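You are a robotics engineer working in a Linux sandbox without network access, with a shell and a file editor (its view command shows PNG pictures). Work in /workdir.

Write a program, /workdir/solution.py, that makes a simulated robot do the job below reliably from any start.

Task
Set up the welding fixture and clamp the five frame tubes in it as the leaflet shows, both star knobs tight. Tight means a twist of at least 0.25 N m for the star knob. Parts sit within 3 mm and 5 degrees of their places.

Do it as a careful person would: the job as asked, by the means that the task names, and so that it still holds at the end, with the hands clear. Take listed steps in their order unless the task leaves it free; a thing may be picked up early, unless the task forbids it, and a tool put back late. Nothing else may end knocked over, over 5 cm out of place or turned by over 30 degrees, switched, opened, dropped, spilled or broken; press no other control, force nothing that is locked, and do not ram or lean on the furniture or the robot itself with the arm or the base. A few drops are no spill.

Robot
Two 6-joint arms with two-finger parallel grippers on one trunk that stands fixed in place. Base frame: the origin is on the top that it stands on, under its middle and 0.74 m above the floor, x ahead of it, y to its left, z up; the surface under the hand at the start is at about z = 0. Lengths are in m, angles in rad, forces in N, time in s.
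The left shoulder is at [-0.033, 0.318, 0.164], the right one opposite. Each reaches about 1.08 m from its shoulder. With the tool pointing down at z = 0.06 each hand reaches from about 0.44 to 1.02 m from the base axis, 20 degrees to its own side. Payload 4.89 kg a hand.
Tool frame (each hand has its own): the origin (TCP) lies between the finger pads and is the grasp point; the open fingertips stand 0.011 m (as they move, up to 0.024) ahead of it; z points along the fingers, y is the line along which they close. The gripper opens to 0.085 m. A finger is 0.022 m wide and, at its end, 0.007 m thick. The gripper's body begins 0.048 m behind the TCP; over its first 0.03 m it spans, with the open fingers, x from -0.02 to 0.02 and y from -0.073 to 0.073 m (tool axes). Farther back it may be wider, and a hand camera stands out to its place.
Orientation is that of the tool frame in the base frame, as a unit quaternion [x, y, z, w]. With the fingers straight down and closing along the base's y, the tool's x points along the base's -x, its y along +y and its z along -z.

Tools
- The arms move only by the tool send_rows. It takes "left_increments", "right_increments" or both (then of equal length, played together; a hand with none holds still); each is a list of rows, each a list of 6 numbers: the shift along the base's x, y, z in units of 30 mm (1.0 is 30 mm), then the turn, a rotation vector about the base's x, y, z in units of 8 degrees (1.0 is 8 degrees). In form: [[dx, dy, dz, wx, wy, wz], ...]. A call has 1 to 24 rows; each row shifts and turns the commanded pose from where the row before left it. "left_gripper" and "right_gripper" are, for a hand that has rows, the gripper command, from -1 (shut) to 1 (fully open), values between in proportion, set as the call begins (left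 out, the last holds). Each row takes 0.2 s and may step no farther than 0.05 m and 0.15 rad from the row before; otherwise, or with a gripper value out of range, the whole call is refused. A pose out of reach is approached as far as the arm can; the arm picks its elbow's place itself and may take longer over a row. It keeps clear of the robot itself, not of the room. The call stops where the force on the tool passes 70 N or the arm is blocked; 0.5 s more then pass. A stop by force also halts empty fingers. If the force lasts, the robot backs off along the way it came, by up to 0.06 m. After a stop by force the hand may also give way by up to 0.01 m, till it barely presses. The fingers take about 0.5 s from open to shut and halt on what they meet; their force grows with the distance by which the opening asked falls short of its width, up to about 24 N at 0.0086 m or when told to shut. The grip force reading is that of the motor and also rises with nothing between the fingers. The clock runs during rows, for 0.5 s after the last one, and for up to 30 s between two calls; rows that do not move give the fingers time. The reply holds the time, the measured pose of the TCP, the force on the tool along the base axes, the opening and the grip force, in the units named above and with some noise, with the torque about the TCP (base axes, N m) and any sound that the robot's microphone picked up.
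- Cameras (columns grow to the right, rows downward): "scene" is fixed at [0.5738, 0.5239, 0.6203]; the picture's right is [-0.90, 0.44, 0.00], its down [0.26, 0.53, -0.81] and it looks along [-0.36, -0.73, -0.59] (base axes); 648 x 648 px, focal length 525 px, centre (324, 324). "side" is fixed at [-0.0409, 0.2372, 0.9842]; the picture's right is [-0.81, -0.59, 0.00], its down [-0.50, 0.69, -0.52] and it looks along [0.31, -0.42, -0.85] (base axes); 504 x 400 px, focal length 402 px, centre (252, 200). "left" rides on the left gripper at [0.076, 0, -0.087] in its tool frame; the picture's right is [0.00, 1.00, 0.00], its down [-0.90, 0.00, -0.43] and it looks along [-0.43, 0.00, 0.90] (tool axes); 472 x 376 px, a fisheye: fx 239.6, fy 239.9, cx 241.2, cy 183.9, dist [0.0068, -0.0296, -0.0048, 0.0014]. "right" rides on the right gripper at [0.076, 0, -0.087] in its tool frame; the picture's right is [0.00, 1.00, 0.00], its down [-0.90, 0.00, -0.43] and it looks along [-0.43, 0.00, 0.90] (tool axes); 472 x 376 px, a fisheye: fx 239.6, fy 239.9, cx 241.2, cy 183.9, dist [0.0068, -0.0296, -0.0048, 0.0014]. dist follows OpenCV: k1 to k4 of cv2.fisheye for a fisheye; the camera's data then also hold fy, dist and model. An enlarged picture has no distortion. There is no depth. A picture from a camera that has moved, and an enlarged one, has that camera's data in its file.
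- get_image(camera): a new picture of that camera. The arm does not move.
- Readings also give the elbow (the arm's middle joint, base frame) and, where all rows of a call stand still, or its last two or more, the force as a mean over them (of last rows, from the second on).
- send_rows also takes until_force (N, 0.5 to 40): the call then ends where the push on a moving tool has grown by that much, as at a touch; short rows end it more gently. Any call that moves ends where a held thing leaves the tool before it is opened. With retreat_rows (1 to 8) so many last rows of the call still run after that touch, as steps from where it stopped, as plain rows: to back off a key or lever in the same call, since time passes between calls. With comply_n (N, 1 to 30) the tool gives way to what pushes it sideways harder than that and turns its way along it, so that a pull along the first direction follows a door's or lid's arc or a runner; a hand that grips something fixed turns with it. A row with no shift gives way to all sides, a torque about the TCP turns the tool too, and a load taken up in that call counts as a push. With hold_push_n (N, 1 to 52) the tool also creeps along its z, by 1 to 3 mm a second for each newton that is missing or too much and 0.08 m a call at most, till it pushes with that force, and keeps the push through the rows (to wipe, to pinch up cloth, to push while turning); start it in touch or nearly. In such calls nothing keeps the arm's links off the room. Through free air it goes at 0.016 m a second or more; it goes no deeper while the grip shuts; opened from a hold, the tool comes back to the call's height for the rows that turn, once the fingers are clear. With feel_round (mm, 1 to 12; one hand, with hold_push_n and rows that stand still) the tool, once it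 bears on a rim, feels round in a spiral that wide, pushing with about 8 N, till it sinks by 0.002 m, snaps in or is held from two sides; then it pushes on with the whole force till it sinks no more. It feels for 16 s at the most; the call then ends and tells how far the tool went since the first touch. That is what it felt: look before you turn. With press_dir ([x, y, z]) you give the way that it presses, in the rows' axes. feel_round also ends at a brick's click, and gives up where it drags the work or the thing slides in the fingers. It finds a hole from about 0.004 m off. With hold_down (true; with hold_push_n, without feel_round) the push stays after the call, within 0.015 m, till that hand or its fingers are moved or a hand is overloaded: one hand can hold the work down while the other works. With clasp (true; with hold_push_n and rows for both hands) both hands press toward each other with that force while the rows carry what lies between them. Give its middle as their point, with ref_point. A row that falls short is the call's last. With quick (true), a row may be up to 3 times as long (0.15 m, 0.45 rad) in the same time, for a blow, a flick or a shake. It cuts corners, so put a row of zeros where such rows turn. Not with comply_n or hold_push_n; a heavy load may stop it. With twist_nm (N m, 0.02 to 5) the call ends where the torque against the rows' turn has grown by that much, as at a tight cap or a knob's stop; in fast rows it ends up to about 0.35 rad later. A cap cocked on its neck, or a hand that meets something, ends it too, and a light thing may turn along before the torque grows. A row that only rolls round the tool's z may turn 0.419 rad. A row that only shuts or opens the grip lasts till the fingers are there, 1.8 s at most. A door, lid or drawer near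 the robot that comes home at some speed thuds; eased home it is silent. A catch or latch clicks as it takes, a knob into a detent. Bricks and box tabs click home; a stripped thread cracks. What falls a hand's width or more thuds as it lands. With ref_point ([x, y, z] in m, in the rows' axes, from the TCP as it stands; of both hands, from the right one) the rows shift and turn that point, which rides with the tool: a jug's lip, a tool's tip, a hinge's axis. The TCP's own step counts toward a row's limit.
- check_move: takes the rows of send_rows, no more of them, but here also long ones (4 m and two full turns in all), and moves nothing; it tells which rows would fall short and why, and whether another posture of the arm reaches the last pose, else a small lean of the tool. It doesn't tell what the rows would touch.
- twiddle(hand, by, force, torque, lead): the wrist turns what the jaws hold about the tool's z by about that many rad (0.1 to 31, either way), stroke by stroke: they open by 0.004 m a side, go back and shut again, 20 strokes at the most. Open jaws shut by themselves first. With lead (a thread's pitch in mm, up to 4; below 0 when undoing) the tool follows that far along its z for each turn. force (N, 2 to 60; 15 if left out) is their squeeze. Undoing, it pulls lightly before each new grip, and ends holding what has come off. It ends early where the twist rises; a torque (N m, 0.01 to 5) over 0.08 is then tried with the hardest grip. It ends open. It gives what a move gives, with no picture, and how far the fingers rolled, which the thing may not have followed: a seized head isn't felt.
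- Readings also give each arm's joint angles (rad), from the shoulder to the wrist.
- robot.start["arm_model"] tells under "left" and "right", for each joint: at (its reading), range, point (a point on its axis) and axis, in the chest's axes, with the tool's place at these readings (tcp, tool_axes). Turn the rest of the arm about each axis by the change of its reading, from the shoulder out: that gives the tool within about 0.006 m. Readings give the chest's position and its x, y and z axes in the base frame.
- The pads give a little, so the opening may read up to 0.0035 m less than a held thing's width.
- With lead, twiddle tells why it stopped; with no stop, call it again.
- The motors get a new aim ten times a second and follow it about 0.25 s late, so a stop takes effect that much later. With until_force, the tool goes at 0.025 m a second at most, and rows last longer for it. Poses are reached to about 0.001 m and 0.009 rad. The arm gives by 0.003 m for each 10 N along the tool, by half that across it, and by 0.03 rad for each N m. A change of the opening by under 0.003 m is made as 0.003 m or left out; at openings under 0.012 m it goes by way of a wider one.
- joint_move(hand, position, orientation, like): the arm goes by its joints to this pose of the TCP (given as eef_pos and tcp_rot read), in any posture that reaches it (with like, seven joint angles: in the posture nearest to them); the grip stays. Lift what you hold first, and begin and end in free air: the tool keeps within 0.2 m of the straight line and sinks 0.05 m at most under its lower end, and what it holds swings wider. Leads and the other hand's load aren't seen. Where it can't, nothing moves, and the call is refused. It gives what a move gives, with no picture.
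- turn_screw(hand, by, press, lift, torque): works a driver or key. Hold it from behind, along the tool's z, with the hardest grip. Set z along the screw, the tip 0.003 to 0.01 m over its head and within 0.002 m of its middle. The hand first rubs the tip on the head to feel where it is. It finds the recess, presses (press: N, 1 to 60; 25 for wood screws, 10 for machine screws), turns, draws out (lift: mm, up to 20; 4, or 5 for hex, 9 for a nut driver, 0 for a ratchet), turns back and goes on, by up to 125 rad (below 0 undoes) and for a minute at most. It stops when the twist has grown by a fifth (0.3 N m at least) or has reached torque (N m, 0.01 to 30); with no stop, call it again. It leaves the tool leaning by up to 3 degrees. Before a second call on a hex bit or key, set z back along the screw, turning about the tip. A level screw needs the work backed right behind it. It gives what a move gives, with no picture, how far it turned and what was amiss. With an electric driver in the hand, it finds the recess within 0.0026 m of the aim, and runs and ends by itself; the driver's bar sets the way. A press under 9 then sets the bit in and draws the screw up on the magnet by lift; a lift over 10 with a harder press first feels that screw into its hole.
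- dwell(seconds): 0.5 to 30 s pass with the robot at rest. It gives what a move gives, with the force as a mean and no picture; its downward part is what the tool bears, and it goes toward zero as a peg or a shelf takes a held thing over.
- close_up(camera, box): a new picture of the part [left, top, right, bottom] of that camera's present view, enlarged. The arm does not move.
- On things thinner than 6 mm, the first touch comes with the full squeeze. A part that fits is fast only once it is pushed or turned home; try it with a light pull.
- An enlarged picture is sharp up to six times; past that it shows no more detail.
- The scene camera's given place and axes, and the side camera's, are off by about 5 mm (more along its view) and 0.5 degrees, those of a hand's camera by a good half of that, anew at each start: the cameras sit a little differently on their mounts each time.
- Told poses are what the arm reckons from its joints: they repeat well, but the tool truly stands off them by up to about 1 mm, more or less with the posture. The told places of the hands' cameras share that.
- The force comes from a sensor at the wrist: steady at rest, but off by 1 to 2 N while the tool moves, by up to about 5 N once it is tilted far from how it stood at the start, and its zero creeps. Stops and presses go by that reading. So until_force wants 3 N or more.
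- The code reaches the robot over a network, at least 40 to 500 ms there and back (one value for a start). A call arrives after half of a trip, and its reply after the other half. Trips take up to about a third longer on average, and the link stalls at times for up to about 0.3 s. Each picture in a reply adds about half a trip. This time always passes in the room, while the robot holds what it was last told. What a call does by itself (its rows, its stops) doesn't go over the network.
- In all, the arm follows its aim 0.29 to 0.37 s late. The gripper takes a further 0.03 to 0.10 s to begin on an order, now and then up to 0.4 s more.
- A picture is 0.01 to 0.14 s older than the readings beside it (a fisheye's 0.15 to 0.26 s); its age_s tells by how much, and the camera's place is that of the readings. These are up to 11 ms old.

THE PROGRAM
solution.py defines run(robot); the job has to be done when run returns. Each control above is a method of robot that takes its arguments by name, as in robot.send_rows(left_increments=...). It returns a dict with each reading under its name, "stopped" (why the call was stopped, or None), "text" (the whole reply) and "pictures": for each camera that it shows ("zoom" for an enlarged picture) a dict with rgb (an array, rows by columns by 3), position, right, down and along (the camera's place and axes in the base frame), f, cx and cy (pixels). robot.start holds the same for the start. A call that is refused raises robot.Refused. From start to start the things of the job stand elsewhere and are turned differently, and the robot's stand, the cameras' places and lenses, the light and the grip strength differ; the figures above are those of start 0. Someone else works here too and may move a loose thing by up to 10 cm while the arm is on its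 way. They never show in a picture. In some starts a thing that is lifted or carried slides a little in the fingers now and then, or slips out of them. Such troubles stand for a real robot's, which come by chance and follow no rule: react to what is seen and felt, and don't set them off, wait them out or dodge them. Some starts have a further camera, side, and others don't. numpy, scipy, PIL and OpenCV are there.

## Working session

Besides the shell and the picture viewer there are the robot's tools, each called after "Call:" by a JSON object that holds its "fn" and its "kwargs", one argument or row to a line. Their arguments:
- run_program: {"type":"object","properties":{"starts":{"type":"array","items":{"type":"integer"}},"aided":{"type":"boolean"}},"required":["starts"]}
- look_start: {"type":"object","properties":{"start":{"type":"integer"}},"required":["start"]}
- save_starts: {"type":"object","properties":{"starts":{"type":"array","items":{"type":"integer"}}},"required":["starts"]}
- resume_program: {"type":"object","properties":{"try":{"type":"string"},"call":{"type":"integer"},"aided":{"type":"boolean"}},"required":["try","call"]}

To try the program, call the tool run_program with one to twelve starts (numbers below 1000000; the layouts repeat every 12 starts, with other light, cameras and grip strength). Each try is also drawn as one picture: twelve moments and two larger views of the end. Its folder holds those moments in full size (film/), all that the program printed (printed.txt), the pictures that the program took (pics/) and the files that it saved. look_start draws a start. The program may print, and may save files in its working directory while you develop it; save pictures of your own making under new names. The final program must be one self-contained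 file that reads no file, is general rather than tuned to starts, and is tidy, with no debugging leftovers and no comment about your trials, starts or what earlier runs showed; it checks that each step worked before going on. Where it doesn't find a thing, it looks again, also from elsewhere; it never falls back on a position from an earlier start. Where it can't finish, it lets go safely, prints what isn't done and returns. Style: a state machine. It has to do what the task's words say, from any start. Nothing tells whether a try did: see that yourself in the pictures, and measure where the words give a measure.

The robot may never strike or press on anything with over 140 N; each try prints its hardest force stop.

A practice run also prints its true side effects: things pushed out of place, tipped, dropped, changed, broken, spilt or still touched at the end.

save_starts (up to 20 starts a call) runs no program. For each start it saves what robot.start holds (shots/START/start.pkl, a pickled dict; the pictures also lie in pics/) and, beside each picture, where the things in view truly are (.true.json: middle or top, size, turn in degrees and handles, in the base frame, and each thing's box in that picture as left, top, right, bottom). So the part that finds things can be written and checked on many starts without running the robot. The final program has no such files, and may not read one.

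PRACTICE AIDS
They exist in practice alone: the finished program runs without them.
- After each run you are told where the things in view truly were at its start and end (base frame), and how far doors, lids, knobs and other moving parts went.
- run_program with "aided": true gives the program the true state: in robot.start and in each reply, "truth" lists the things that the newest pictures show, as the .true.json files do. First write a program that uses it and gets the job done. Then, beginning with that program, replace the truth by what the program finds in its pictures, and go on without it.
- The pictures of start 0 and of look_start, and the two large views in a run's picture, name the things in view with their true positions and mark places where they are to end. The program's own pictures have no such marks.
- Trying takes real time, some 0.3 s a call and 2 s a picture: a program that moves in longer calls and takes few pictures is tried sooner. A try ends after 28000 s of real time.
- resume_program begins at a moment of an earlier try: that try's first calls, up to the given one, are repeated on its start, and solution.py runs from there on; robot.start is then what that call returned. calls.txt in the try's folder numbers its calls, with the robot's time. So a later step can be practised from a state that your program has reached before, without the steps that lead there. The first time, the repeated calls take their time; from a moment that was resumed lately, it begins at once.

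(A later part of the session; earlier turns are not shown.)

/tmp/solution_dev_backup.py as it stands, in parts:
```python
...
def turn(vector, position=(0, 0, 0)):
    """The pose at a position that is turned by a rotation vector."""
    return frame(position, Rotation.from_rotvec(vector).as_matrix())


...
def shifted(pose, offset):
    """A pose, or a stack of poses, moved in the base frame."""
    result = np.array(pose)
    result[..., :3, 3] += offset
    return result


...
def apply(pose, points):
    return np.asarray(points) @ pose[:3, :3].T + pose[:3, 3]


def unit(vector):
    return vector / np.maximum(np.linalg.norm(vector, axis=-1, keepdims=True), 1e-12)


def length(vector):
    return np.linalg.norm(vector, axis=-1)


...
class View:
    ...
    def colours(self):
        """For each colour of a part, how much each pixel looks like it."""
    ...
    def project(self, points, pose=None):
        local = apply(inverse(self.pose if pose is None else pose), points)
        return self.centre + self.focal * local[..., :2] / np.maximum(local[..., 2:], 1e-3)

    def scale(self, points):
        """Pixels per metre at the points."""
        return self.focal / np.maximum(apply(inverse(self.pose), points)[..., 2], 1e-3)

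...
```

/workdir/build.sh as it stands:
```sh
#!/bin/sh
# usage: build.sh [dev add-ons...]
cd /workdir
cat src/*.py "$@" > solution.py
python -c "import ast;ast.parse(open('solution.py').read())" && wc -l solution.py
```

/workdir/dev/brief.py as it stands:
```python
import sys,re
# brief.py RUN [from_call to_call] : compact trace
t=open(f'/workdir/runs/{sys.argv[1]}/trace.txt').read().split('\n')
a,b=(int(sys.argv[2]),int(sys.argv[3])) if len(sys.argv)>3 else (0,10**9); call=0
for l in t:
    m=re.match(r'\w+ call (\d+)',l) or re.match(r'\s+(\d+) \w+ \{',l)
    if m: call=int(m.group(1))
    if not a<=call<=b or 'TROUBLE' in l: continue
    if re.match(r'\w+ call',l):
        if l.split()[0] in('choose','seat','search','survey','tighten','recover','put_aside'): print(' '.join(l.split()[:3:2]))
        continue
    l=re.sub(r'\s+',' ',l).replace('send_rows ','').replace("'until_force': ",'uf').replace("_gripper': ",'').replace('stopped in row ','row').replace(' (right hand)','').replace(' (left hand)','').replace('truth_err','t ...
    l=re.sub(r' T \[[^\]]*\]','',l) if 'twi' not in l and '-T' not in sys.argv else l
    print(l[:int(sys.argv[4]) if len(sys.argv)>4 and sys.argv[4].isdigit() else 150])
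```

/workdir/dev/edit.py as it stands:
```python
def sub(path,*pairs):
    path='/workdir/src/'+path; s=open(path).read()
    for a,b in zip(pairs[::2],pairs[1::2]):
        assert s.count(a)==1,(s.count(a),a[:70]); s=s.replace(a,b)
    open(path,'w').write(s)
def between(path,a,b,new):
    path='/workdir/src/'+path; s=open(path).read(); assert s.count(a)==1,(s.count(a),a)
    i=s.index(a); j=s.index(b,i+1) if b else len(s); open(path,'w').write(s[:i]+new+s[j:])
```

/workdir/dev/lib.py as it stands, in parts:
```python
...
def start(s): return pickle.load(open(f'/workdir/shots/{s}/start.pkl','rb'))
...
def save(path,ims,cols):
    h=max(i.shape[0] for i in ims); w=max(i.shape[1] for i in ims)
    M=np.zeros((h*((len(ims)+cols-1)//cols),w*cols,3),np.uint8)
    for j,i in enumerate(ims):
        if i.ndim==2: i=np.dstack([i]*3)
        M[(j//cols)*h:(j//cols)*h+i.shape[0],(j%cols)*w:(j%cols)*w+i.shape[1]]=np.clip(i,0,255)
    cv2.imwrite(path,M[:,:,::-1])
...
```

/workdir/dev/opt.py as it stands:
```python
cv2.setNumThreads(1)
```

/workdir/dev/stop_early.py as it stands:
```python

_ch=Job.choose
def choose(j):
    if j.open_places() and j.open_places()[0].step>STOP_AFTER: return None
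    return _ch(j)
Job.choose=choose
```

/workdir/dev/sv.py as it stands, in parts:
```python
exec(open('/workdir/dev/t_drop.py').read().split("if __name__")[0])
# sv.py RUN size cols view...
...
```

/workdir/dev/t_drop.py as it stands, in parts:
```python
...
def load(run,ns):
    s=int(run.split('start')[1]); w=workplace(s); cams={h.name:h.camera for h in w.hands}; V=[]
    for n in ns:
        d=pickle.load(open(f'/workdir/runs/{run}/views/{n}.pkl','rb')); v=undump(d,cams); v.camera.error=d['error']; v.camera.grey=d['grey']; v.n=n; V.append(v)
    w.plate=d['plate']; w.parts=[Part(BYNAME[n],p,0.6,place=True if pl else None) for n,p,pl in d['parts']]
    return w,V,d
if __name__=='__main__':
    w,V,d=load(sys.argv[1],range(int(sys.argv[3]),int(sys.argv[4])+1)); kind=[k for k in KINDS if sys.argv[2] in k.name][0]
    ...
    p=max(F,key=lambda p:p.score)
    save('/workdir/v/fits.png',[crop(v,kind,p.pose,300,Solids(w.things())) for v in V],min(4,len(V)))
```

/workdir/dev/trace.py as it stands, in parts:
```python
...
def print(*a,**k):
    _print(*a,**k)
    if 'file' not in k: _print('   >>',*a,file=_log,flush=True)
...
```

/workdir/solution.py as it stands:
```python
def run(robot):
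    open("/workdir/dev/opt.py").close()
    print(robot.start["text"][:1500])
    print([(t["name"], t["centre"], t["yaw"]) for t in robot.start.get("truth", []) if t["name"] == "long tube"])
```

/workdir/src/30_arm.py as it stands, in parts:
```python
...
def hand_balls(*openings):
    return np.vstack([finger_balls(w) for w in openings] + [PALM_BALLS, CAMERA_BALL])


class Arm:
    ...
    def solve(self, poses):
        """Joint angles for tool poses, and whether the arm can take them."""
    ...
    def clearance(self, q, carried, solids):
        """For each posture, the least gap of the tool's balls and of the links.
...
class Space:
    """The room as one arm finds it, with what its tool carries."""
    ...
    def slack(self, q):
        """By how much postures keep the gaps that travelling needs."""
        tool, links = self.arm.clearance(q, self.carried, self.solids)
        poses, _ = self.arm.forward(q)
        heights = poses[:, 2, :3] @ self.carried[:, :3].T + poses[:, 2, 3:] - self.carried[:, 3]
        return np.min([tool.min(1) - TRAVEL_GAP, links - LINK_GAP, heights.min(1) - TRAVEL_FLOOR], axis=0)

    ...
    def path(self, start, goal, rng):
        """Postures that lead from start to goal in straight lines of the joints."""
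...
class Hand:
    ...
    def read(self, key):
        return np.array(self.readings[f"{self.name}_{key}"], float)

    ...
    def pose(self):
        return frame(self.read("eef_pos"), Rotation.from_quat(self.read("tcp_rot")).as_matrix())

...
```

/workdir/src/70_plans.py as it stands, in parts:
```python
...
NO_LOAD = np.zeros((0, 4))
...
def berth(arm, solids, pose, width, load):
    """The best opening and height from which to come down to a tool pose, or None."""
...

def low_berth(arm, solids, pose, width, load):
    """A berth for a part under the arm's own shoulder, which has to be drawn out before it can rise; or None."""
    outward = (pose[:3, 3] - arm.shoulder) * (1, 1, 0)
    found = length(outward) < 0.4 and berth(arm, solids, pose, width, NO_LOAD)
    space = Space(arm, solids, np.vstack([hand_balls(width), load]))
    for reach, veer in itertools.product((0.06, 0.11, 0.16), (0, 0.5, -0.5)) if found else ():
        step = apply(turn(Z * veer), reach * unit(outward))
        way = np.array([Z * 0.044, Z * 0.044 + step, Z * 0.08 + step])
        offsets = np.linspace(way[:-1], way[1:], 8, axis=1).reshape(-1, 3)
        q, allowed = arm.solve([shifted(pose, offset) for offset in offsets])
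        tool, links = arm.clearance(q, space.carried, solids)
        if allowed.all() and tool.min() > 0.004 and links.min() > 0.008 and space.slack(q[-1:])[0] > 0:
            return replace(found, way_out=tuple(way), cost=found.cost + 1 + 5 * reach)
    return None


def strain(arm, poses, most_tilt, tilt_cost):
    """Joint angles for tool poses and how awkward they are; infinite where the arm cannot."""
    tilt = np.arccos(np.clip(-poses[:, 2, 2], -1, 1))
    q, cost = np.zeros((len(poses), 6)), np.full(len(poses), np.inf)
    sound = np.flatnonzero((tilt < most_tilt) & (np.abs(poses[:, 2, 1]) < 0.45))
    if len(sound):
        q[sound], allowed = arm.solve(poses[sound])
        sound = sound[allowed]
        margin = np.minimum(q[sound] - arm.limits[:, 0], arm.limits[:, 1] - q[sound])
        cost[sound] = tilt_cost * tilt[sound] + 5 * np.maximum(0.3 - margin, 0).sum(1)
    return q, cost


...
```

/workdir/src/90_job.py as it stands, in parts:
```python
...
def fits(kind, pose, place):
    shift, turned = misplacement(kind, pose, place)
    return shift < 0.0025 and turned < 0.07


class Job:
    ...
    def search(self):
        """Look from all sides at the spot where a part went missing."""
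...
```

Call:
{"fn": "resume_program", "kwargs": {
  "try": "021_start102",
  "call": 244,
  "aided": true
}}

```text
start 102: the program ran to its end; ended at 495 s after 0 calls; force stops 0; side effects: fx rail0 is still touched; picture: runs/023_start102/film.png
truly, at the start (base frame, m): corner block middle [0.377, -0.055, 0.022], turned -90.0 degrees; corner block middle [0.068, -0.159, 0.019], turned -46.0 degrees; corner block middle [0.56, -0.014, 0.019], turned 118.0 degrees; corner block middle [0.482, -0.16, 0.022], turned -90.0 degrees; stop pin middle [0.342, 0.039, 0.026], turned -118.0 degrees; stop pin middle [0.186, -0.031, 0.026], turned 106.0 degrees; stop pin middle [0.6, -0.149, 0.026], turned 3.0 degrees; stop pin middle [0.141, -0.293, 0.026], turned 169.0 degrees; long tube middle [0.231, -0.258, 0.013], turned -90.0 degrees; long tube middle [0.084, -0.64, 0.013], turned -112.0 degrees; short tube middle [0.215, -0.505, 0.013], turned 74.0 degrees; short tube middle [0.328, -0.854, 0.013], turned 10.0 degrees; short tube middle [0.511, -0.783, 0.013], turned 88.0 degrees; clamp bar middle [0.452, -0.734, 0.005], turned -97.0 degrees; thick washer middle [0.235, -0.641, 0.004], turned 7.0 degrees; clamp bar middle [0.622, -0.849, 0.005], turned 101.0 degrees
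truly, at the end (base frame, m): corner block middle [0.48, -0.59, 0.044], turned -90.0 degrees; corner block middle [0.33, -0.59, 0.044], turned 180.0 degrees; corner block middle [0.33, -0.29, 0.044], turned 90.0 degrees; corner block middle [0.48, -0.29, 0.044], turned 0.0 degrees; stop pin middle [0.342, 0.039, 0.026], turned -118.0 degrees; stop pin middle [0.186, -0.031, 0.026], turned 106.0 degrees; stop pin middle [0.6, -0.149, 0.026], turned 3.0 degrees; stop pin middle [0.141, -0.293, 0.026], turned 169.0 degrees; long tube middle [0.218, -0.205, 0.013], turned -90.0 degrees; long tube middle [0.084, -0.64, 0.013], turned -112.0 degrees; short tube middle [0.215, -0.505, 0.013], turned 74.0 degrees; short tube middle [0.328, -0.854, 0.013], turned 10.0 degrees; short tube middle [0.511, -0.783, 0.013], turned 88.0 degrees; clamp bar middle [0.452, -0.734, 0.005], turned -97.0 degrees; thick washer middle [0.235, -0.641, 0.004], turned 7.0 degrees; clamp bar middle [0.622, -0.849, 0.005], turned 101.0 degrees
clock: 494.8
left_eef_pos: [0.4876, 0.6051, 0.3928]
left_tcp_rot: [-0.342, 0.94, -0.001, 0.0]
left_force: [-0.3, 0.0, -0.6]
left_torque: [0.01, -0.05, -0.01]
left_width: 0.0851
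left_finger_force: 0.1
left_joint angles: [-0.702, -0.101, 0.0, 1.548, 1.447, 1.569, -0.003]
left_elbow: [0.032, 0.387, 0.587]
right_eef_pos: [0.2323, -0.2535, 0.0481]
right_tcp_rot: [-0.701, 0.702, -0.092, -0.091]
right_force: [-0.4, 0.5, 1.0]
right_torque: [-0.02, -0.01, 0.0]
right_width: 0.0477
right_finger_force: 0.4
right_joint angles: [0.438, -0.295, 0.0, 2.653, 2.248, 1.805, -1.119]
right_elbow: [-0.055, -0.466, 0.5711]
right joints allow a turn about the tool's z of: [4.189, -1.92]
chest position: [0.0001, -0.0001, 0.1641]
chest axes: [[1.0, 0.0, 0.0], [0.0, 1.0, 0.0], [0.0, 0.0, 1.0]]
stopped in row 5 (right hand): the force on the tool changed by as much as was asked; the commanded pose now lies on the row's line, as far along as the tool got
[('long tube', [0.218, -0.205, 0.013], -90.0), ('long tube', [0.084, -0.64, 0.013], -112.0)]
```

```bash
cd /workdir; ./build.sh; for r in runs/021_start1*; do echo -n "$r: "; awk '{d=$2-p; p=$2; if($4=="twiddle") printf "%s(%.0fs) ",$1,d}' $r/calls.txt; echo; done; awk '{d=$2-p; p=$2; if ($4=="close_up") printf "C%s\n",$1; else printf "%.1f ",d}' runs/021_start102/calls.txt | sed -n 50,130p | awk 'length($0)>28'
```

```text
2335 solution.py
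runs/021_start100: 651(66s) 654(62s) 657(12s) 691(65s) 694(62s) 697(13s) 
runs/021_start101: 
runs/021_start102: 669(66s) 672(61s) 675(1s) 678(12s) 711(66s) 714(61s) 717(12s) 
runs/021_start103: 601(66s) 604(62s) 607(12s) 1085(65s) 1088(61s) 1091(13s) 
runs/021_start104: 696(68s) 699(64s) 702(13s) 735(68s) 738(65s) 741(13s) 
runs/021_start105: 635(66s) 638(62s) 641(13s) 674(66s) 677(61s) 680(14s) 
runs/021_start106: 707(66s) 710(63s) 713(12s) 747(67s) 750(62s) 753(12s) 
runs/021_start107: 667(64s) 671(62s) 674(13s) 708(65s) 711(62s) 714(12s) 
runs/021_start108: 636(66s) 639(64s) 642(13s) 677(67s) 681(63s) 684(15s) 687(13s) 
runs/021_start109: 674(68s) 677(66s) 680(13s) 713(67s) 716(63s) 719(13s) 
runs/021_start110: 656(65s) 659(62s) 662(12s) 696(65s) 699(62s) 702(12s) 
runs/021_start111: 647(67s) 650(62s) 653(13s) 691(67s) 694(63s) 697(13s) 
1.2 1.1 4.1 1.5 2.2 2.3 4.0 0.9 C233
1.0 2.2 1.7 1.2 3.7 1.2 1.7 2.3 0.9 C251
1.1 2.2 2.8 1.5 3.3 3.4 1.6 0.9 C273
1.6 1.4 3.1 1.9 1.9 2.2 2.2 1.5 2.2 2.3 2.4 0.9 C286
1.1 2.2 2.8 1.5 2.5 3.3 2.3 3.2 0.9 C303
1.6 1.3 3.0 2.0 1.9 2.1 2.1 1.6 2.1 2.1 2.8 0.9 C316
1.0 2.2 2.8 1.5 3.3 3.9 1.0 C331
2.1 1.4 2.5 3.6 1.9 2.2 1.8 1.6 2.1 2.1 2.8 0.9 C344
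1.1 2.2 2.8 1.7 3.3 4.6 1.5 1.0 C360
2.1 1.4 2.5 3.7 1.9 2.2 1.6 1.5 2.2 2.3 2.7 0.9 C373
1.1 2.2 2.7 1.6 3.3 2.0 3.4 1.5 0.9 C390
1.1 1.1 4.2 1.5 2.2 2.2 2.3 1.0 C399
1.1 2.2 2.8 1.5 3.4 4.1 2.0 0.9 C415
1.2 1.1 3.9 1.6 2.1 2.3 2.0 0.9 C424
1.5 2.2 2.7 1.6 3.3 4.3 0.9 C453
1.2 1.7 4.0 1.5 2.8 2.3 4.0 0.9 C462
1.1 2.2 2.7 1.5 3.4 5.7 0.9 1.6 0.9 C479
1.2 1.7 4.2 1.6 2.7 2.1 2.7 1.0 C488
1.0 2.2 2.8 1.5 2.5 3.1 2.4 2.3 0.9 C505
1.1 2.5 3.9 1.5 3.3 2.0 2.6 0.9 C514
1.1 2.2 2.7 1.8 3.3 4.0 1.5 0.9 C527
2.1 1.9 2.7 3.5 1.9 2.1 1.7 2.8 2.2 1.7 0.9 C539
1.0 2.3 2.7 1.5 3.4 4.0 1.5 0.9 C555
1.2 0.9 5.2 1.6 2.1 1.7 2.8 0.9 C564
1.1 2.2 2.8 1.5 3.3 1.7 4.5 3.0 0.9 C581
1.2 1.0 5.1 2.0 2.2 1.9 1.9 1.0 C590
1.3 2.2 2.7 1.6 3.3 3.7 1.0 C605
1.1 1.2 4.2 1.6 2.1 1.8 1.7 0.9 C614
1.3 2.2 2.7 1.5 3.4 2.9 1.0 C629
1.1 1.1 4.2 2.0 2.1 1.8 1.9 1.0 C638
1.1 2.2 2.7 1.6 3.3 3.2 1.5 1.0 C655
1.2 1.5 3.1 4.8 4.5 0.9 1.5 1.5 2.2 1.8 5.6 1.3 2.4 65.5 1.4 5.5 60.6 1.3 2.0 1.0 1.9 1.0 12.2 2.3 1.7 3.1 2.6 2.0 4.8 0.9 C686
1.0 2.3 2.7 1.5 3.3 3.8 0.9 C698
1.1 1.5 3.2 4.7 4.3 0.9 1.3 1.5 2.2 1.7 5.5 2.3 65.7 1.3 4.9 61.4 1.6 2.5 12.4 2.4 1.9 3.1 2.5 5.6 
```

```bash
cd /workdir; cat > solution.py <<'E'
def run(robot):
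    open("/workdir/dev/opt.py").close()
    print("\n".join(l for l in robot.start["text"].split("\n") if not l.startswith(("left_", "chest"))))
E
grep -h twiddle runs/019_start3[6-9]/trace.txt | cut -c1-420 | head -12
```

```text
      587 twiddle {'hand': 'right', 'by': 20, 'force': 20, 'torque': 0.45, 'lead': 1.5} [ 0.4051 -0.2648  0.1141] F [ 1.9 -0.7  1.1] T [0.08 0.26 0.  ] w 0.0685 fingers rolled: 18.326 strokes: 7
      590 twiddle {'hand': 'right', 'by': 20, 'force': 20, 'torque': 0.45, 'lead': 1.5} [ 0.4051 -0.2645  0.1141] F [ 1.1 -0.9  0.6] T [0.11 0.14 0.  ] w 0.0685 fingers rolled: 14.224 strokes: 7 stopped: the twist at the wrist rose to the torque asked for
      593 twiddle {'hand': 'right', 'by': 20, 'force': 20, 'torque': 0.45, 'lead': 1.5} [ 0.4059 -0.2652  0.1168] F [ 1.1 -0.7  0.3] T [ 0.08  0.14 -0.01] w 0.0668 fingers rolled: 0.14 strokes: 2 stopped: the twist at the wrist rose to the torque asked for
      628 twiddle {'hand': 'right', 'by': 20, 'force': 20, 'torque': 0.45, 'lead': 1.5} [ 0.4052 -0.4149  0.1135] F [1.7 0.  0.6] T [-0.01  0.24 -0.01] w 0.0631 fingers rolled: 18.675 strokes: 7
      632 twiddle {'hand': 'right', 'by': 20, 'force': 20, 'torque': 0.45, 'lead': 1.5} [ 0.4052 -0.4149  0.1151] F [ 1.9 -0.7  1.6] T [ 0.08  0.26 -0.01] w 0.0664 fingers rolled: 14.12 strokes: 7 stopped: the twist at the wrist rose to the torque asked for
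      635 twiddle {'hand': 'right', 'by': 20, 'force': 20, 'torque': 0.45, 'lead': 1.5} [ 0.405  -0.4145  0.1166] F [ 1.6 -0.8  0.6] T [0.09 0.2  0.  ] w 0.0696 fingers rolled: 0.698 strokes: 2 stopped: the twist at the wrist rose to the torque asked for
      638 twiddle {'hand': 'right', 'by': 20, 'force': 20, 'torque': 0.45, 'lead': 1.5} [ 0.4058 -0.415   0.1149] F [ 1.9 -0.1  1.2] T [ 0.    0.26 -0.01] w 0.0692 fingers rolled: 0.0 strokes: 2 stopped: the twist at the wrist rose to the torque asked for
      786 twiddle {'hand': 'right', 'by': 20, 'force': 20, 'torque': 0.45, 'lead': 1.5} [ 0.4055 -0.3645  0.113 ] F [-0.4 -0.8 -0.2] T [ 0.11 -0.01 -0.02] w 0.0612 fingers rolled: 18.5 strokes: 7
      789 twiddle {'hand': 'right', 'by': 20, 'force': 20, 'torque': 0.45, 'lead': 1.5} [ 0.4052 -0.3646  0.1152] F [ 0.1 -0.8  0.4] T [ 0.11  0.06 -0.02] w 0.0693 fingers rolled: 14.347 strokes: 7 stopped: the twist at the wrist rose to the torque asked for
      792 twiddle {'hand': 'right', 'by': 20, 'force': 20, 'torque': 0.45, 'lead': 1.5} [ 0.4055 -0.3647  0.1151] F [-0.2 -1.1 -0.2] T [ 0.16  0.01 -0.03] w 0.0621 fingers rolled: 0.105 strokes: 2 stopped: the twist at the wrist rose to the torque asked for
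      826 twiddle {'hand': 'right', 'by': 20, 'force': 20, 'torque': 0.45, 'lead': 1.5} [ 0.4052 -0.5155  0.1144] F [-0.2 -0.7 -0.5] T [ 0.09  0.04 -0.03] w 0.0681 fingers rolled: 18.151 strokes: 7
      829 twiddle {'hand': 'right', 'by': 20, 'force': 20, 'torque': 0.45, 'lead': 1.5} [ 0.4055 -0.5147  0.1132] F [ 0.  -0.8 -0.1] T [ 0.11  0.06 -0.03] w 0.0639 fingers rolled: 13.998 strokes: 7 stopped: the twist at the wrist rose to the torque asked for
```

Call:
{"fn": "resume_program", "kwargs": {
  "try": "021_start102",
  "call": 675,
  "aided": true
}}

```text
start 102: the program ran to its end; ended at 1416 s after 0 calls; force stops 1, the hardest at 70 N; side effects: fx knob1 is still touched; picture: runs/024_start102/film.png
truly, at the start (base frame, m): corner block middle [0.377, -0.055, 0.022], turned -90.0 degrees; corner block middle [0.068, -0.159, 0.019], turned -46.0 degrees; corner block middle [0.56, -0.014, 0.019], turned 118.0 degrees; corner block middle [0.482, -0.16, 0.022], turned -90.0 degrees; stop pin middle [0.342, 0.039, 0.026], turned -118.0 degrees; stop pin middle [0.186, -0.031, 0.026], turned 106.0 degrees; stop pin middle [0.6, -0.149, 0.026], turned 3.0 degrees; stop pin middle [0.141, -0.293, 0.026], turned 169.0 degrees; long tube middle [0.231, -0.258, 0.013], turned -90.0 degrees; long tube middle [0.084, -0.64, 0.013], turned -112.0 degrees; short tube middle [0.215, -0.505, 0.013], turned 74.0 degrees; short tube middle [0.328, -0.854, 0.013], turned 10.0 degrees; short tube middle [0.511, -0.783, 0.013], turned 88.0 degrees; clamp bar middle [0.452, -0.734, 0.005], turned -97.0 degrees; thick washer middle [0.235, -0.641, 0.004], turned 7.0 degrees; clamp bar middle [0.622, -0.849, 0.005], turned 101.0 degrees
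truly, at the end (base frame, m): corner block middle [0.48, -0.59, 0.044], turned -90.0 degrees; corner block middle [0.33, -0.59, 0.044], turned -180.0 degrees; corner block middle [0.33, -0.29, 0.044], turned 90.0 degrees; corner block middle [0.48, -0.29, 0.044], turned 0.0 degrees; stop pin middle [0.405, -0.315, 0.052], turned 132.0 degrees; stop pin middle [0.405, -0.465, 0.052], turned 14.0 degrees; stop pin middle [0.405, -0.415, 0.052], turned -34.0 degrees; stop pin middle [0.405, -0.565, 0.052], turned 12.0 degrees; long tube middle [0.481, -0.44, 0.053], turned -90.0 degrees; long tube middle [0.329, -0.439, 0.053], turned -90.0 degrees; short tube middle [0.404, -0.439, 0.053], turned -180.0 degrees; short tube middle [0.404, -0.289, 0.053], turned 0.0 degrees; short tube middle [0.404, -0.59, 0.053], turned -180.0 degrees; clamp bar middle [0.405, -0.514, 0.07], turned 0.0 degrees; thick washer middle [0.405, -0.515, 0.079], turned 64.0 degrees; clamp bar middle [0.406, -0.364, 0.07], turned -180.0 degrees
clock: 1415.8
right_eef_pos: [0.4049, -0.3648, 0.1153]
right_tcp_rot: [0.001, 1.0, -0.001, 0.0]
right_force: [-0.1, 1.2, -2.5]
right_torque: [-0.1, -0.05, -0.06]
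right_width: 0.05
right_finger_force: 0.1
right_joint angles: [-0.234, -0.243, 0.0, 2.407, 2.164, 1.573, -0.23]
right_elbow: [-0.0382, -0.3899, 0.5771]
stops so far: 1, the hardest at 70 N
stopped: the force on the tool passed its limit at 70 N (the readings are from after the stop); the commanded pose is now the measured one
fingers rolled: 0.0
strokes: 0
```

```bash
cd /workdir; ./build.sh; for a in "49 754" "51 620" "52 713" "50 650" "57 718" "59 730" "53 823"; do set -- $a; echo "== $1"; python dev/brief.py 020_start$1 $2 $(($2+70)) 170 | grep -v "^ *[0-9]* {" | head -14; done
```

```text
2335 solution.py
== 49
 >> carry: dropped
recover 756
search 759
 stock v127-130 1s gone []
 found thick washer 0.74 [0.369 -0.223 .004] up [0. 0. 1.] 
choose 772
 >> choose: no hand can get hold of the thick washer
recover 772
search 774
 stock v131-134 1s gone []
 found thick washer 0.71 [0.369 -0.223 .004] up [0. 0. 1.] 
choose 787
 >> choose: no hand can get hold of the thick washer
recover 787
== 51
 >> carry: dropped
recover 622
search 625
 stock v107-110 6s gone []
 found thick washer 0.68 [0.364 0.177 .004] up [0. 0. 1.] 
choose 638
 >> choose: no hand can get hold of the thick washer
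recover 638
search 640
 stock v111-114 6s gone []
 found thick washer 0.68 [0.363 0.176 .004] up [0. 0. 1.] 
choose 652
 >> choose: no hand can get hold of the thick washer
recover 652
== 52
 >> carry: dropped
recover 715
search 718
 stock v128-131 7s gone []
survey 731
 stock v132-149 28s gone []
 known [(knob, 0.64), (knob, 0.4)]
== 50
 >> carry: dropped
recover 652
search 655
 stock v110-113 6s gone []
survey 668
 stock v114-131 35s gone []
 found thick washer 0.43 [0.406 -.02 .094] up [.01 -.01 1.] 
 known [(knob, 0.62), (knob, 0.56), (sher, 0.43)]
== 57
 >> carry: dropped
recover 720
search 724
 stock v127-130 1s gone []
 found thick washer 0.71 [0.396 -0.439 .044] up [0. 0. 1.] 
choose 737
 plan right thick washer [0.396 -0.439 .044] -> step 8, thick washer 2 of 2 cost 2.5 tilt 0/0
 approach v131 thick washer score 0.40/0.71 at [0.396 -0.439 .044] 
 >> grasp: the fingers met something 33 mm above the thick washer
recover 743
search 746
 stock v132-135 1s gone []
 found thick washer 0.72 [0.396 -0.439 .044] up [0. 0. 1.] 
choose 759
== 59
 >> carry: dropped
recover 732
search 736
 stock v124-127 6s gone []
 found thick washer 0.57 [0.361 -0.15 .044] up [0. 0. 1.] te [2.3 1.3 0.] tilt 180 
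choose 749
 >> choose: no hand can get hold of the thick washer
recover 749
search 751
 stock v128-131 7s gone []
 found thick washer 0.74 [0.473 .054 .09] up [0. 1. -.02] 
choose 763
 plan left thick washer [0.473 .054 .09] -> step 8, thick washer 1 of 2 cost 7.5 tilt 44/45
 approach v132 thick washer score -0.11/0.74 at [0.473 .053 .09] 
== 53
 >> carry: dropped
recover 825
search 828
 stock v160-163 2s gone []
 found stop pin 0.88 [0.378 -.026 .052] up [0. 1. 0.] te [-1.5 0.4 0.] tilt 91 
choose 842
 >> choose: no hand can get hold of the stop pin
recover 842
search 844
 stock v164-167 2s gone []
 found stop pin 0.89 [0.379 -.026 .052] up [0. 1. 0.] te [-1.4 0.5 0.] tilt 91 
choose 856
 >> choose: no hand can get hold of the stop pin
recover 856
```

```bash
cd /workdir; python - <<'E'
exec(open('/workdir/dev/t_drop.py').read().split("if __name__")[0])
ims=[]
for run,ns in (('020_start49',[127,129]),('020_start51',[107,109]),('020_start52',[128,130]),('020_start50',[110,112]),('020_start57',[127,131]),('020_start59',[124,126])):
    for n in ns:
        w,(v,),d=load(run,[n]); im=cv2.resize(v.rgb,(400,400),interpolation=cv2.INTER_AREA); cv2.putText(im,f"{run[-2:]} v{n}",(4,14),0,0.5,(255,255,0),1); ims.append(im)
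save('/workdir/v/fits.png',ims,4)
E
```

```text
(no output)
```

View /workdir/v/fits.png

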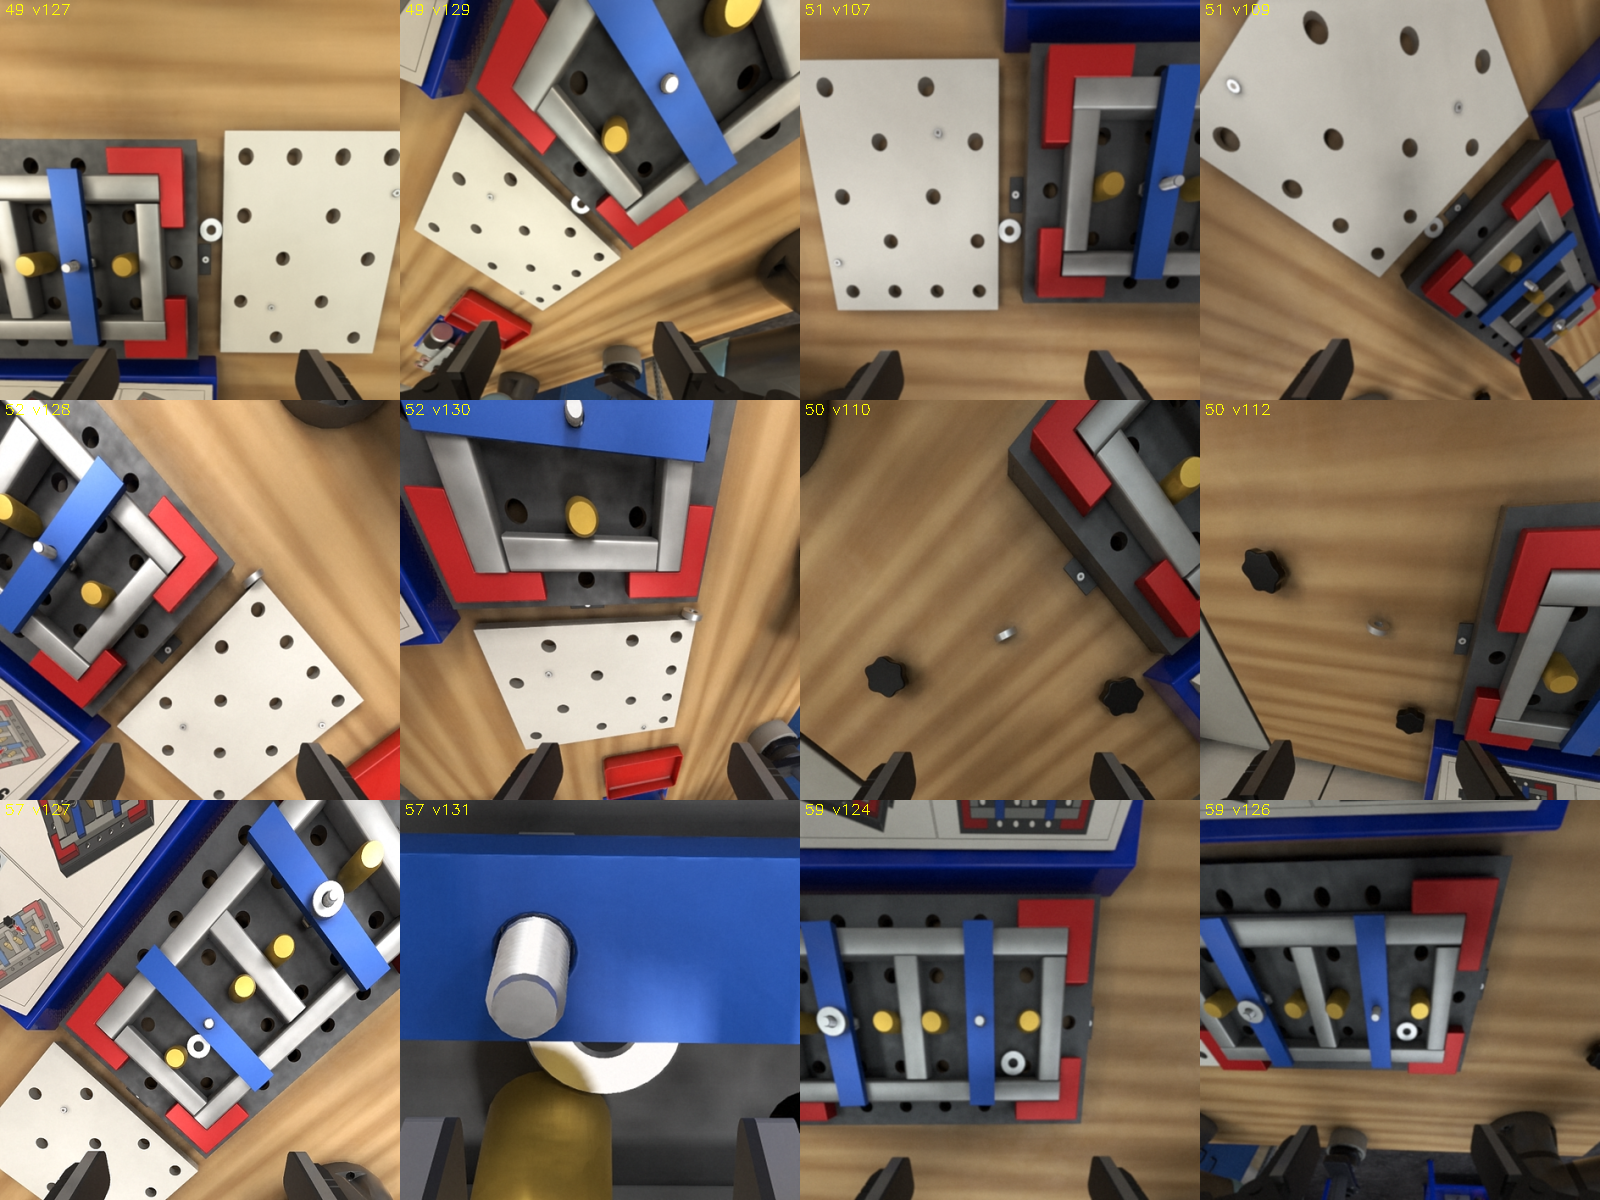

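```bash
cd /workdir; for r in runs/01[4579]_start* runs/02[01]_start*; do grep -h -i "not in the fingers\|left the tool" $r/printed.txt 2>/dev/null | sed "s/^/${r#runs/} /" | cut -c1-110; done | awk '{print}' | sed 's/the right arm did not get where it was sent//; s/the left arm did not get where it was sent//' | cut -c1-80 | column -c 200 | head -50; for r in runs/01[479]_start* runs/020_start*; do grep -h -B12 "carry: the.*left the tool" $r/trace.txt | grep -o "w 0\.0[0-9]*" | tail -1; done | tr '\n' ' '
```

```text
w 0.0 w 0.0 w 0.0 w 0.0 w 0.0 w 0.0 w 0.0 w 0.0 bash: column: command not found
```

```bash
cd /workdir; python - <<'E'
import glob,re,collections
C=collections.Counter(); n=0
for r in sorted(glob.glob('runs/01[479]_start*')+glob.glob('runs/020_start*')):
    n+=1; kind=None; last=None
    for l in open(r+'/trace.txt'):
        m=re.search(r'plan \w+ (\w+ \w+) \[',l)
        if m: kind=m.group(1)
        m=re.match(r'(\w+) call',l)
        if m: st=m.group(1)
        if '>>' in l and ('not in the fingers' in l or 'left the tool' in l):
            C[kind,st]+=1
            if st not in('lift','grasp'): print(r[5:],st,kind,l.strip()[:90])
print(n,sorted(C.items()))
E
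```

```text
014_start13 carry clamp bar >> carry: the right arm did not get where it was sent (stopped in row 10 (right hand): the
014_start17 carry corner block >> carry: the left arm did not get where it was sent (stopped in row 6 (left hand): the he
017_start27 carry thick washer >> carry: the left arm did not get where it was sent (stopped in row 6 (left hand): the he
017_start31 carry stop pin >> carry: the right arm did not get where it was sent (stopped in row 15 (right hand): the
017_start31 carry stop pin >> carry: the right arm did not get where it was sent (stopped in row 5 (right hand): the 
017_start32 carry long tube >> carry: the right arm did not get where it was sent (stopped in row 8 (right hand): the 
017_start32 carry stop pin >> carry: the right arm did not get where it was sent (stopped in row 7 (right hand): the 
017_start32 carry star knob >> carry: the right arm did not get where it was sent (stopped in row 7 (right hand): the 
017_start32 carry star knob >> carry: the right arm did not get where it was sent (stopped in row 7 (right hand): the 
017_start34 carry stop pin >> carry: the right arm did not get where it was sent (stopped in row 20 (right hand): the
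019_start41 carry corner block >> carry: the left arm did not get where it was sent (stopped in row 7 (left hand): the he
019_start41 carry stop pin >> carry: the right arm did not get where it was sent (stopped in row 19 (right hand): the
019_start45 carry star knob >> carry: the right arm did not get where it was sent (stopped in row 10 (right hand): the
39 [(('clamp bar', 'carry'), 1), (('clamp bar', 'grasp'), 1), (('clamp bar', 'lift'), 1), (('corner block', 'carry'), 2), (('corner block', 'grasp'), 1), (('corner block', 'lift'), 1), (('long tube', 'carry'), 1), (('long tube', 'grasp'), 1), (('long tube', 'lift'), 1), (('short tube', 'grasp'), 2), (('short tube', 'lift'), 2), (('star knob', 'carry'), 3), (('star knob', 'grasp'), 1), (('star knob', 'lift'), 2), (('stop pin', 'carry'), 5), (('stop pin', 'grasp'), 3), (('stop pin', 'lift'), 3), (('thick washer', 'carry'), 1), (('thick washer', 'lift'), 2)]
```

```bash
cd /workdir; grep -n "found thick\|score.*\|plan.*washer\|>>" runs/020_start50/trace.txt | awk -F: '$1>0' | sed -n '/DROP thick/,$p' | cut -c1-150 | head -40; python - <<'E'
exec(open('/workdir/dev/t_drop.py').read().split("if __name__")[0])
ims=[]
for run,ns,c in (('020_start50',[110,111,112,113],(.39,-.40,.014)),('020_start52',[128,129,130,131],(.405-.135,-.54+.222,.014))):
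  for layer in (0,1):
    for n in ns:
        w,(v,),d=load(run,[n]); m=np.array(c); p=v.project(m); r=int(.04*v.scale(m)); o=np.int32(p)-r
        src=v.rgb if not layer else np.uint8(np.dstack([v.colours['steel']*255]*3))
        big=cv2.copyMakeBorder(src,1000,1000,1000,1000,cv2.BORDER_CONSTANT)[o[1]+1000:o[1]+1000+2*r,o[0]+1000:o[0]+1000+2*r]
        ims.append(cv2.resize(big,(240,240),interpolation=cv2.INTER_CUBIC))
save('/workdir/v/fits.png',ims,4)
E
```

```text
543:   >> DROP thick washer [ 0.3866 -0.4018  0.099 ]
546:   >> carry: dropped
555:   found thick washer 0.43 [ 0.406 -0.02   0.094] up [ 0.01 -0.01  1.  ]  
558:   plan right thick washer [ 0.406 -0.02   0.094] -> step 8, thick washer 1 of 2 cost 0.3 tilt 1/0
560:   inspect v132 thick washer score 0.79/0.43 at [ 0.402 -0.015  0.094] 
561:   plan right thick washer [ 0.402 -0.015  0.094] -> step 8, thick washer 1 of 2 cost 0.2 tilt 1/0
564:   approach v133 thick washer score 0.08/0.43 at [ 0.401 -0.015  0.094] 
565:   >> approach: the thick washer does not show where it should be
576:   >> No thick washer is known.
581:   >> No thick washer is known.
584:   found thick washer 0.48 [ 0.406 -0.019  0.091] up [ 0.01 -0.02  1.  ]  
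587:   plan left thick washer [ 0.406 -0.019  0.091] -> step 8, thick washer 1 of 2 cost 0.5 tilt 1/0
589:   inspect v192 thick washer score 0.87/0.48 at [ 0.403 -0.019  0.091] 
590:   plan left thick washer [ 0.403 -0.019  0.091] -> step 8, thick washer 1 of 2 cost 0.2 tilt 1/0
593:   approach v193 thick washer score 0.05/0.48 at [ 0.403 -0.019  0.091] 
594:   >> approach: the thick washer does not show where it should be
601:   found thick washer 0.56 [ 0.405 -0.016  0.087] up [0.01 0.   1.  ]  
603:   plan left thick washer [ 0.405 -0.016  0.087] -> step 8, thick washer 1 of 2 cost 0.5 tilt 1/0
606:   approach v198 thick washer score 0.05/0.56 at [ 0.405 -0.017  0.087] 
607:   >> approach: the thick washer does not show where it should be
614:   found thick washer 0.51 [ 0.405 -0.016  0.088] up [-0.02 -0.01  1.  ]  
616:   plan right thick washer [ 0.405 -0.016  0.088] -> step 8, thick washer 1 of 2 cost 0.8 tilt 1/0
619:   approach v203 thick washer score 0.16/0.51 at [ 0.402 -0.018  0.088] 
620:   >> approach: the thick washer does not show where it should be
631:   >> No thick washer is known.
634:   >> Not done: step 8, thick washer 1 of 2; step 9, star knob 1 of 2; step 9, star knob 2 of 2
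635:   >> real 3204s cpu 358s troubles 8 mem 322
```

View /workdir/v/fits.png

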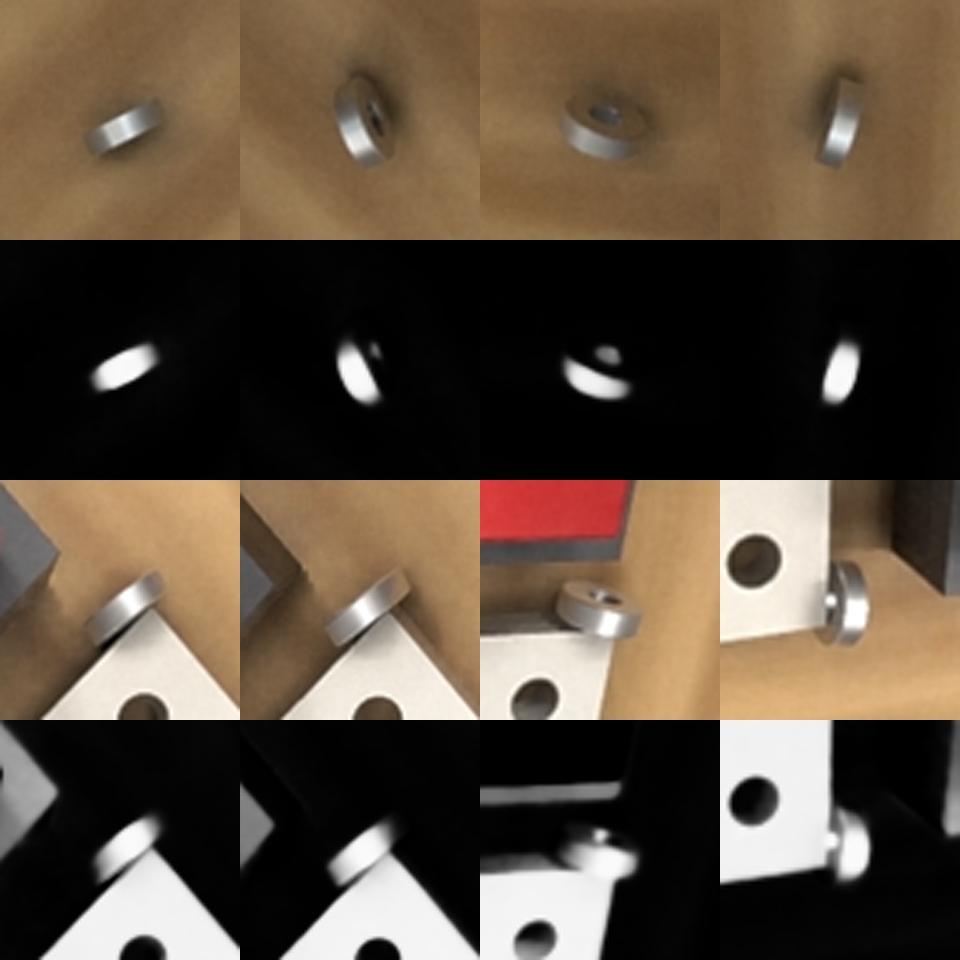

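```bash
cd /workdir; python - <<'E'
import sys; sys.path.insert(0,'/workdir/dev')
from edit import *
between('70_plans.py','def low_berth(','def strain(','''def low_berth(arm, solids, pose, width, load):
    """A berth for a part under the arm's own shoulder, which has to be drawn out before it can rise; or None."""
    outward = (pose[:3, 3] - arm.shoulder) * (1, 1, 0)
    found = length(outward) < 0.4 and berth(arm, solids, pose, width, NO_LOAD)
    if not found:
        return None
    space = Space(arm, solids, np.vstack([hand_balls(width), load]))
    as_it_lies = arm.clearance(arm.solve(pose)[0], space.carried, solids)[1][0]
    heights = ((0.044, 0.008), (0.014, min(0.008, as_it_lies - 0.001)))         # with the least gap of the links
    for (height, gap), reach, veer in itertools.product(heights, (0.06, 0.11, 0.16), (0, 0.5, -0.5, 1, -1)):
        step = apply(turn(Z * veer), reach * unit(outward))
        way = np.array([Z * height, Z * height + step, Z * 0.08 + step])
        offsets = np.linspace(way[:-1], way[1:], 8, axis=1).reshape(-1, 3)
        q, allowed = arm.solve([shifted(pose, offset) for offset in offsets])
        tool, links = arm.clearance(q, space.carried, solids)
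        if allowed.all() and tool.min() > 0.004 and links.min() > gap and space.slack(q[-1:])[0] > 0:
            return replace(found, way_out=tuple(way), cost=found.cost + 1 + 5 * reach)
    return None


''')
E
python dev/t_101.py 2>&1 | sed -n 4,10p
python - <<'E'
exec(open('/workdir/dev/lib.py').read())
import re
for r in sorted(glob.glob('runs/01[79]_start*')+glob.glob('runs/020_start*')):
    last=None; flag=False
    for l in open(r+'/trace.txt'):
        m=re.search(r'plan \w+ (\w+ \w+) \[([^\]]*)\]',l)
        if m: last=m.group(1),np.array(m.group(2).split(),float); flag=False
        if '>>' in l and re.search('inspect: .* does not show|approach: .* does not show|grasp: the fingers',l): flag=True
        m=re.search(r'found (\w+ \w+) \S+ \[([^\]]*)\]',l)
        if m and flag and last and m.group(1)==last[0]:
            d=np.array(m.group(2).split(),float)-last[1]; flag=False
            if .012<length(d)<.13: print(r[-2:],last[0][-4:],np.int32(d*1000),int(1000*length(d)),end=' | ')
E
```

```text
0 0 ('right', np.float64(9.3), 30, 3, False)
0.002 0 ('right', np.float64(9.4), 30, 3, False)
-0.002 0 ('right', np.float64(9.0), 30, 3, True)
0 0.002 ('right', np.float64(9.0), 30, 3, True)
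0 -0.002 ('right', np.float64(9.4), 30, 3, False)
-0.002 -0.002 ('right', np.float64(9.4), 30, 3, False)
-0.004 -0.004 ('right', np.float64(9.5), 30, 3, False)
33 knob [100 -10   0] 101 | 37 tube [27 -2  0] 28 | 41 tube [ -2   0 -32] 32 | 42 tube [-42  87   0] 97 | 47 lock [68  6 -3] 69 | 49 tube [ 57 -79   0] 98 | 54 lock [ -3 -13  -8] 15 | 55 tube [-60 -31   0] 67 | 56 tube [ 10 -59   0] 60 | 58  bar [ 0  9 -9] 12 | 58 knob [-10   8  -1] 12 | 
```

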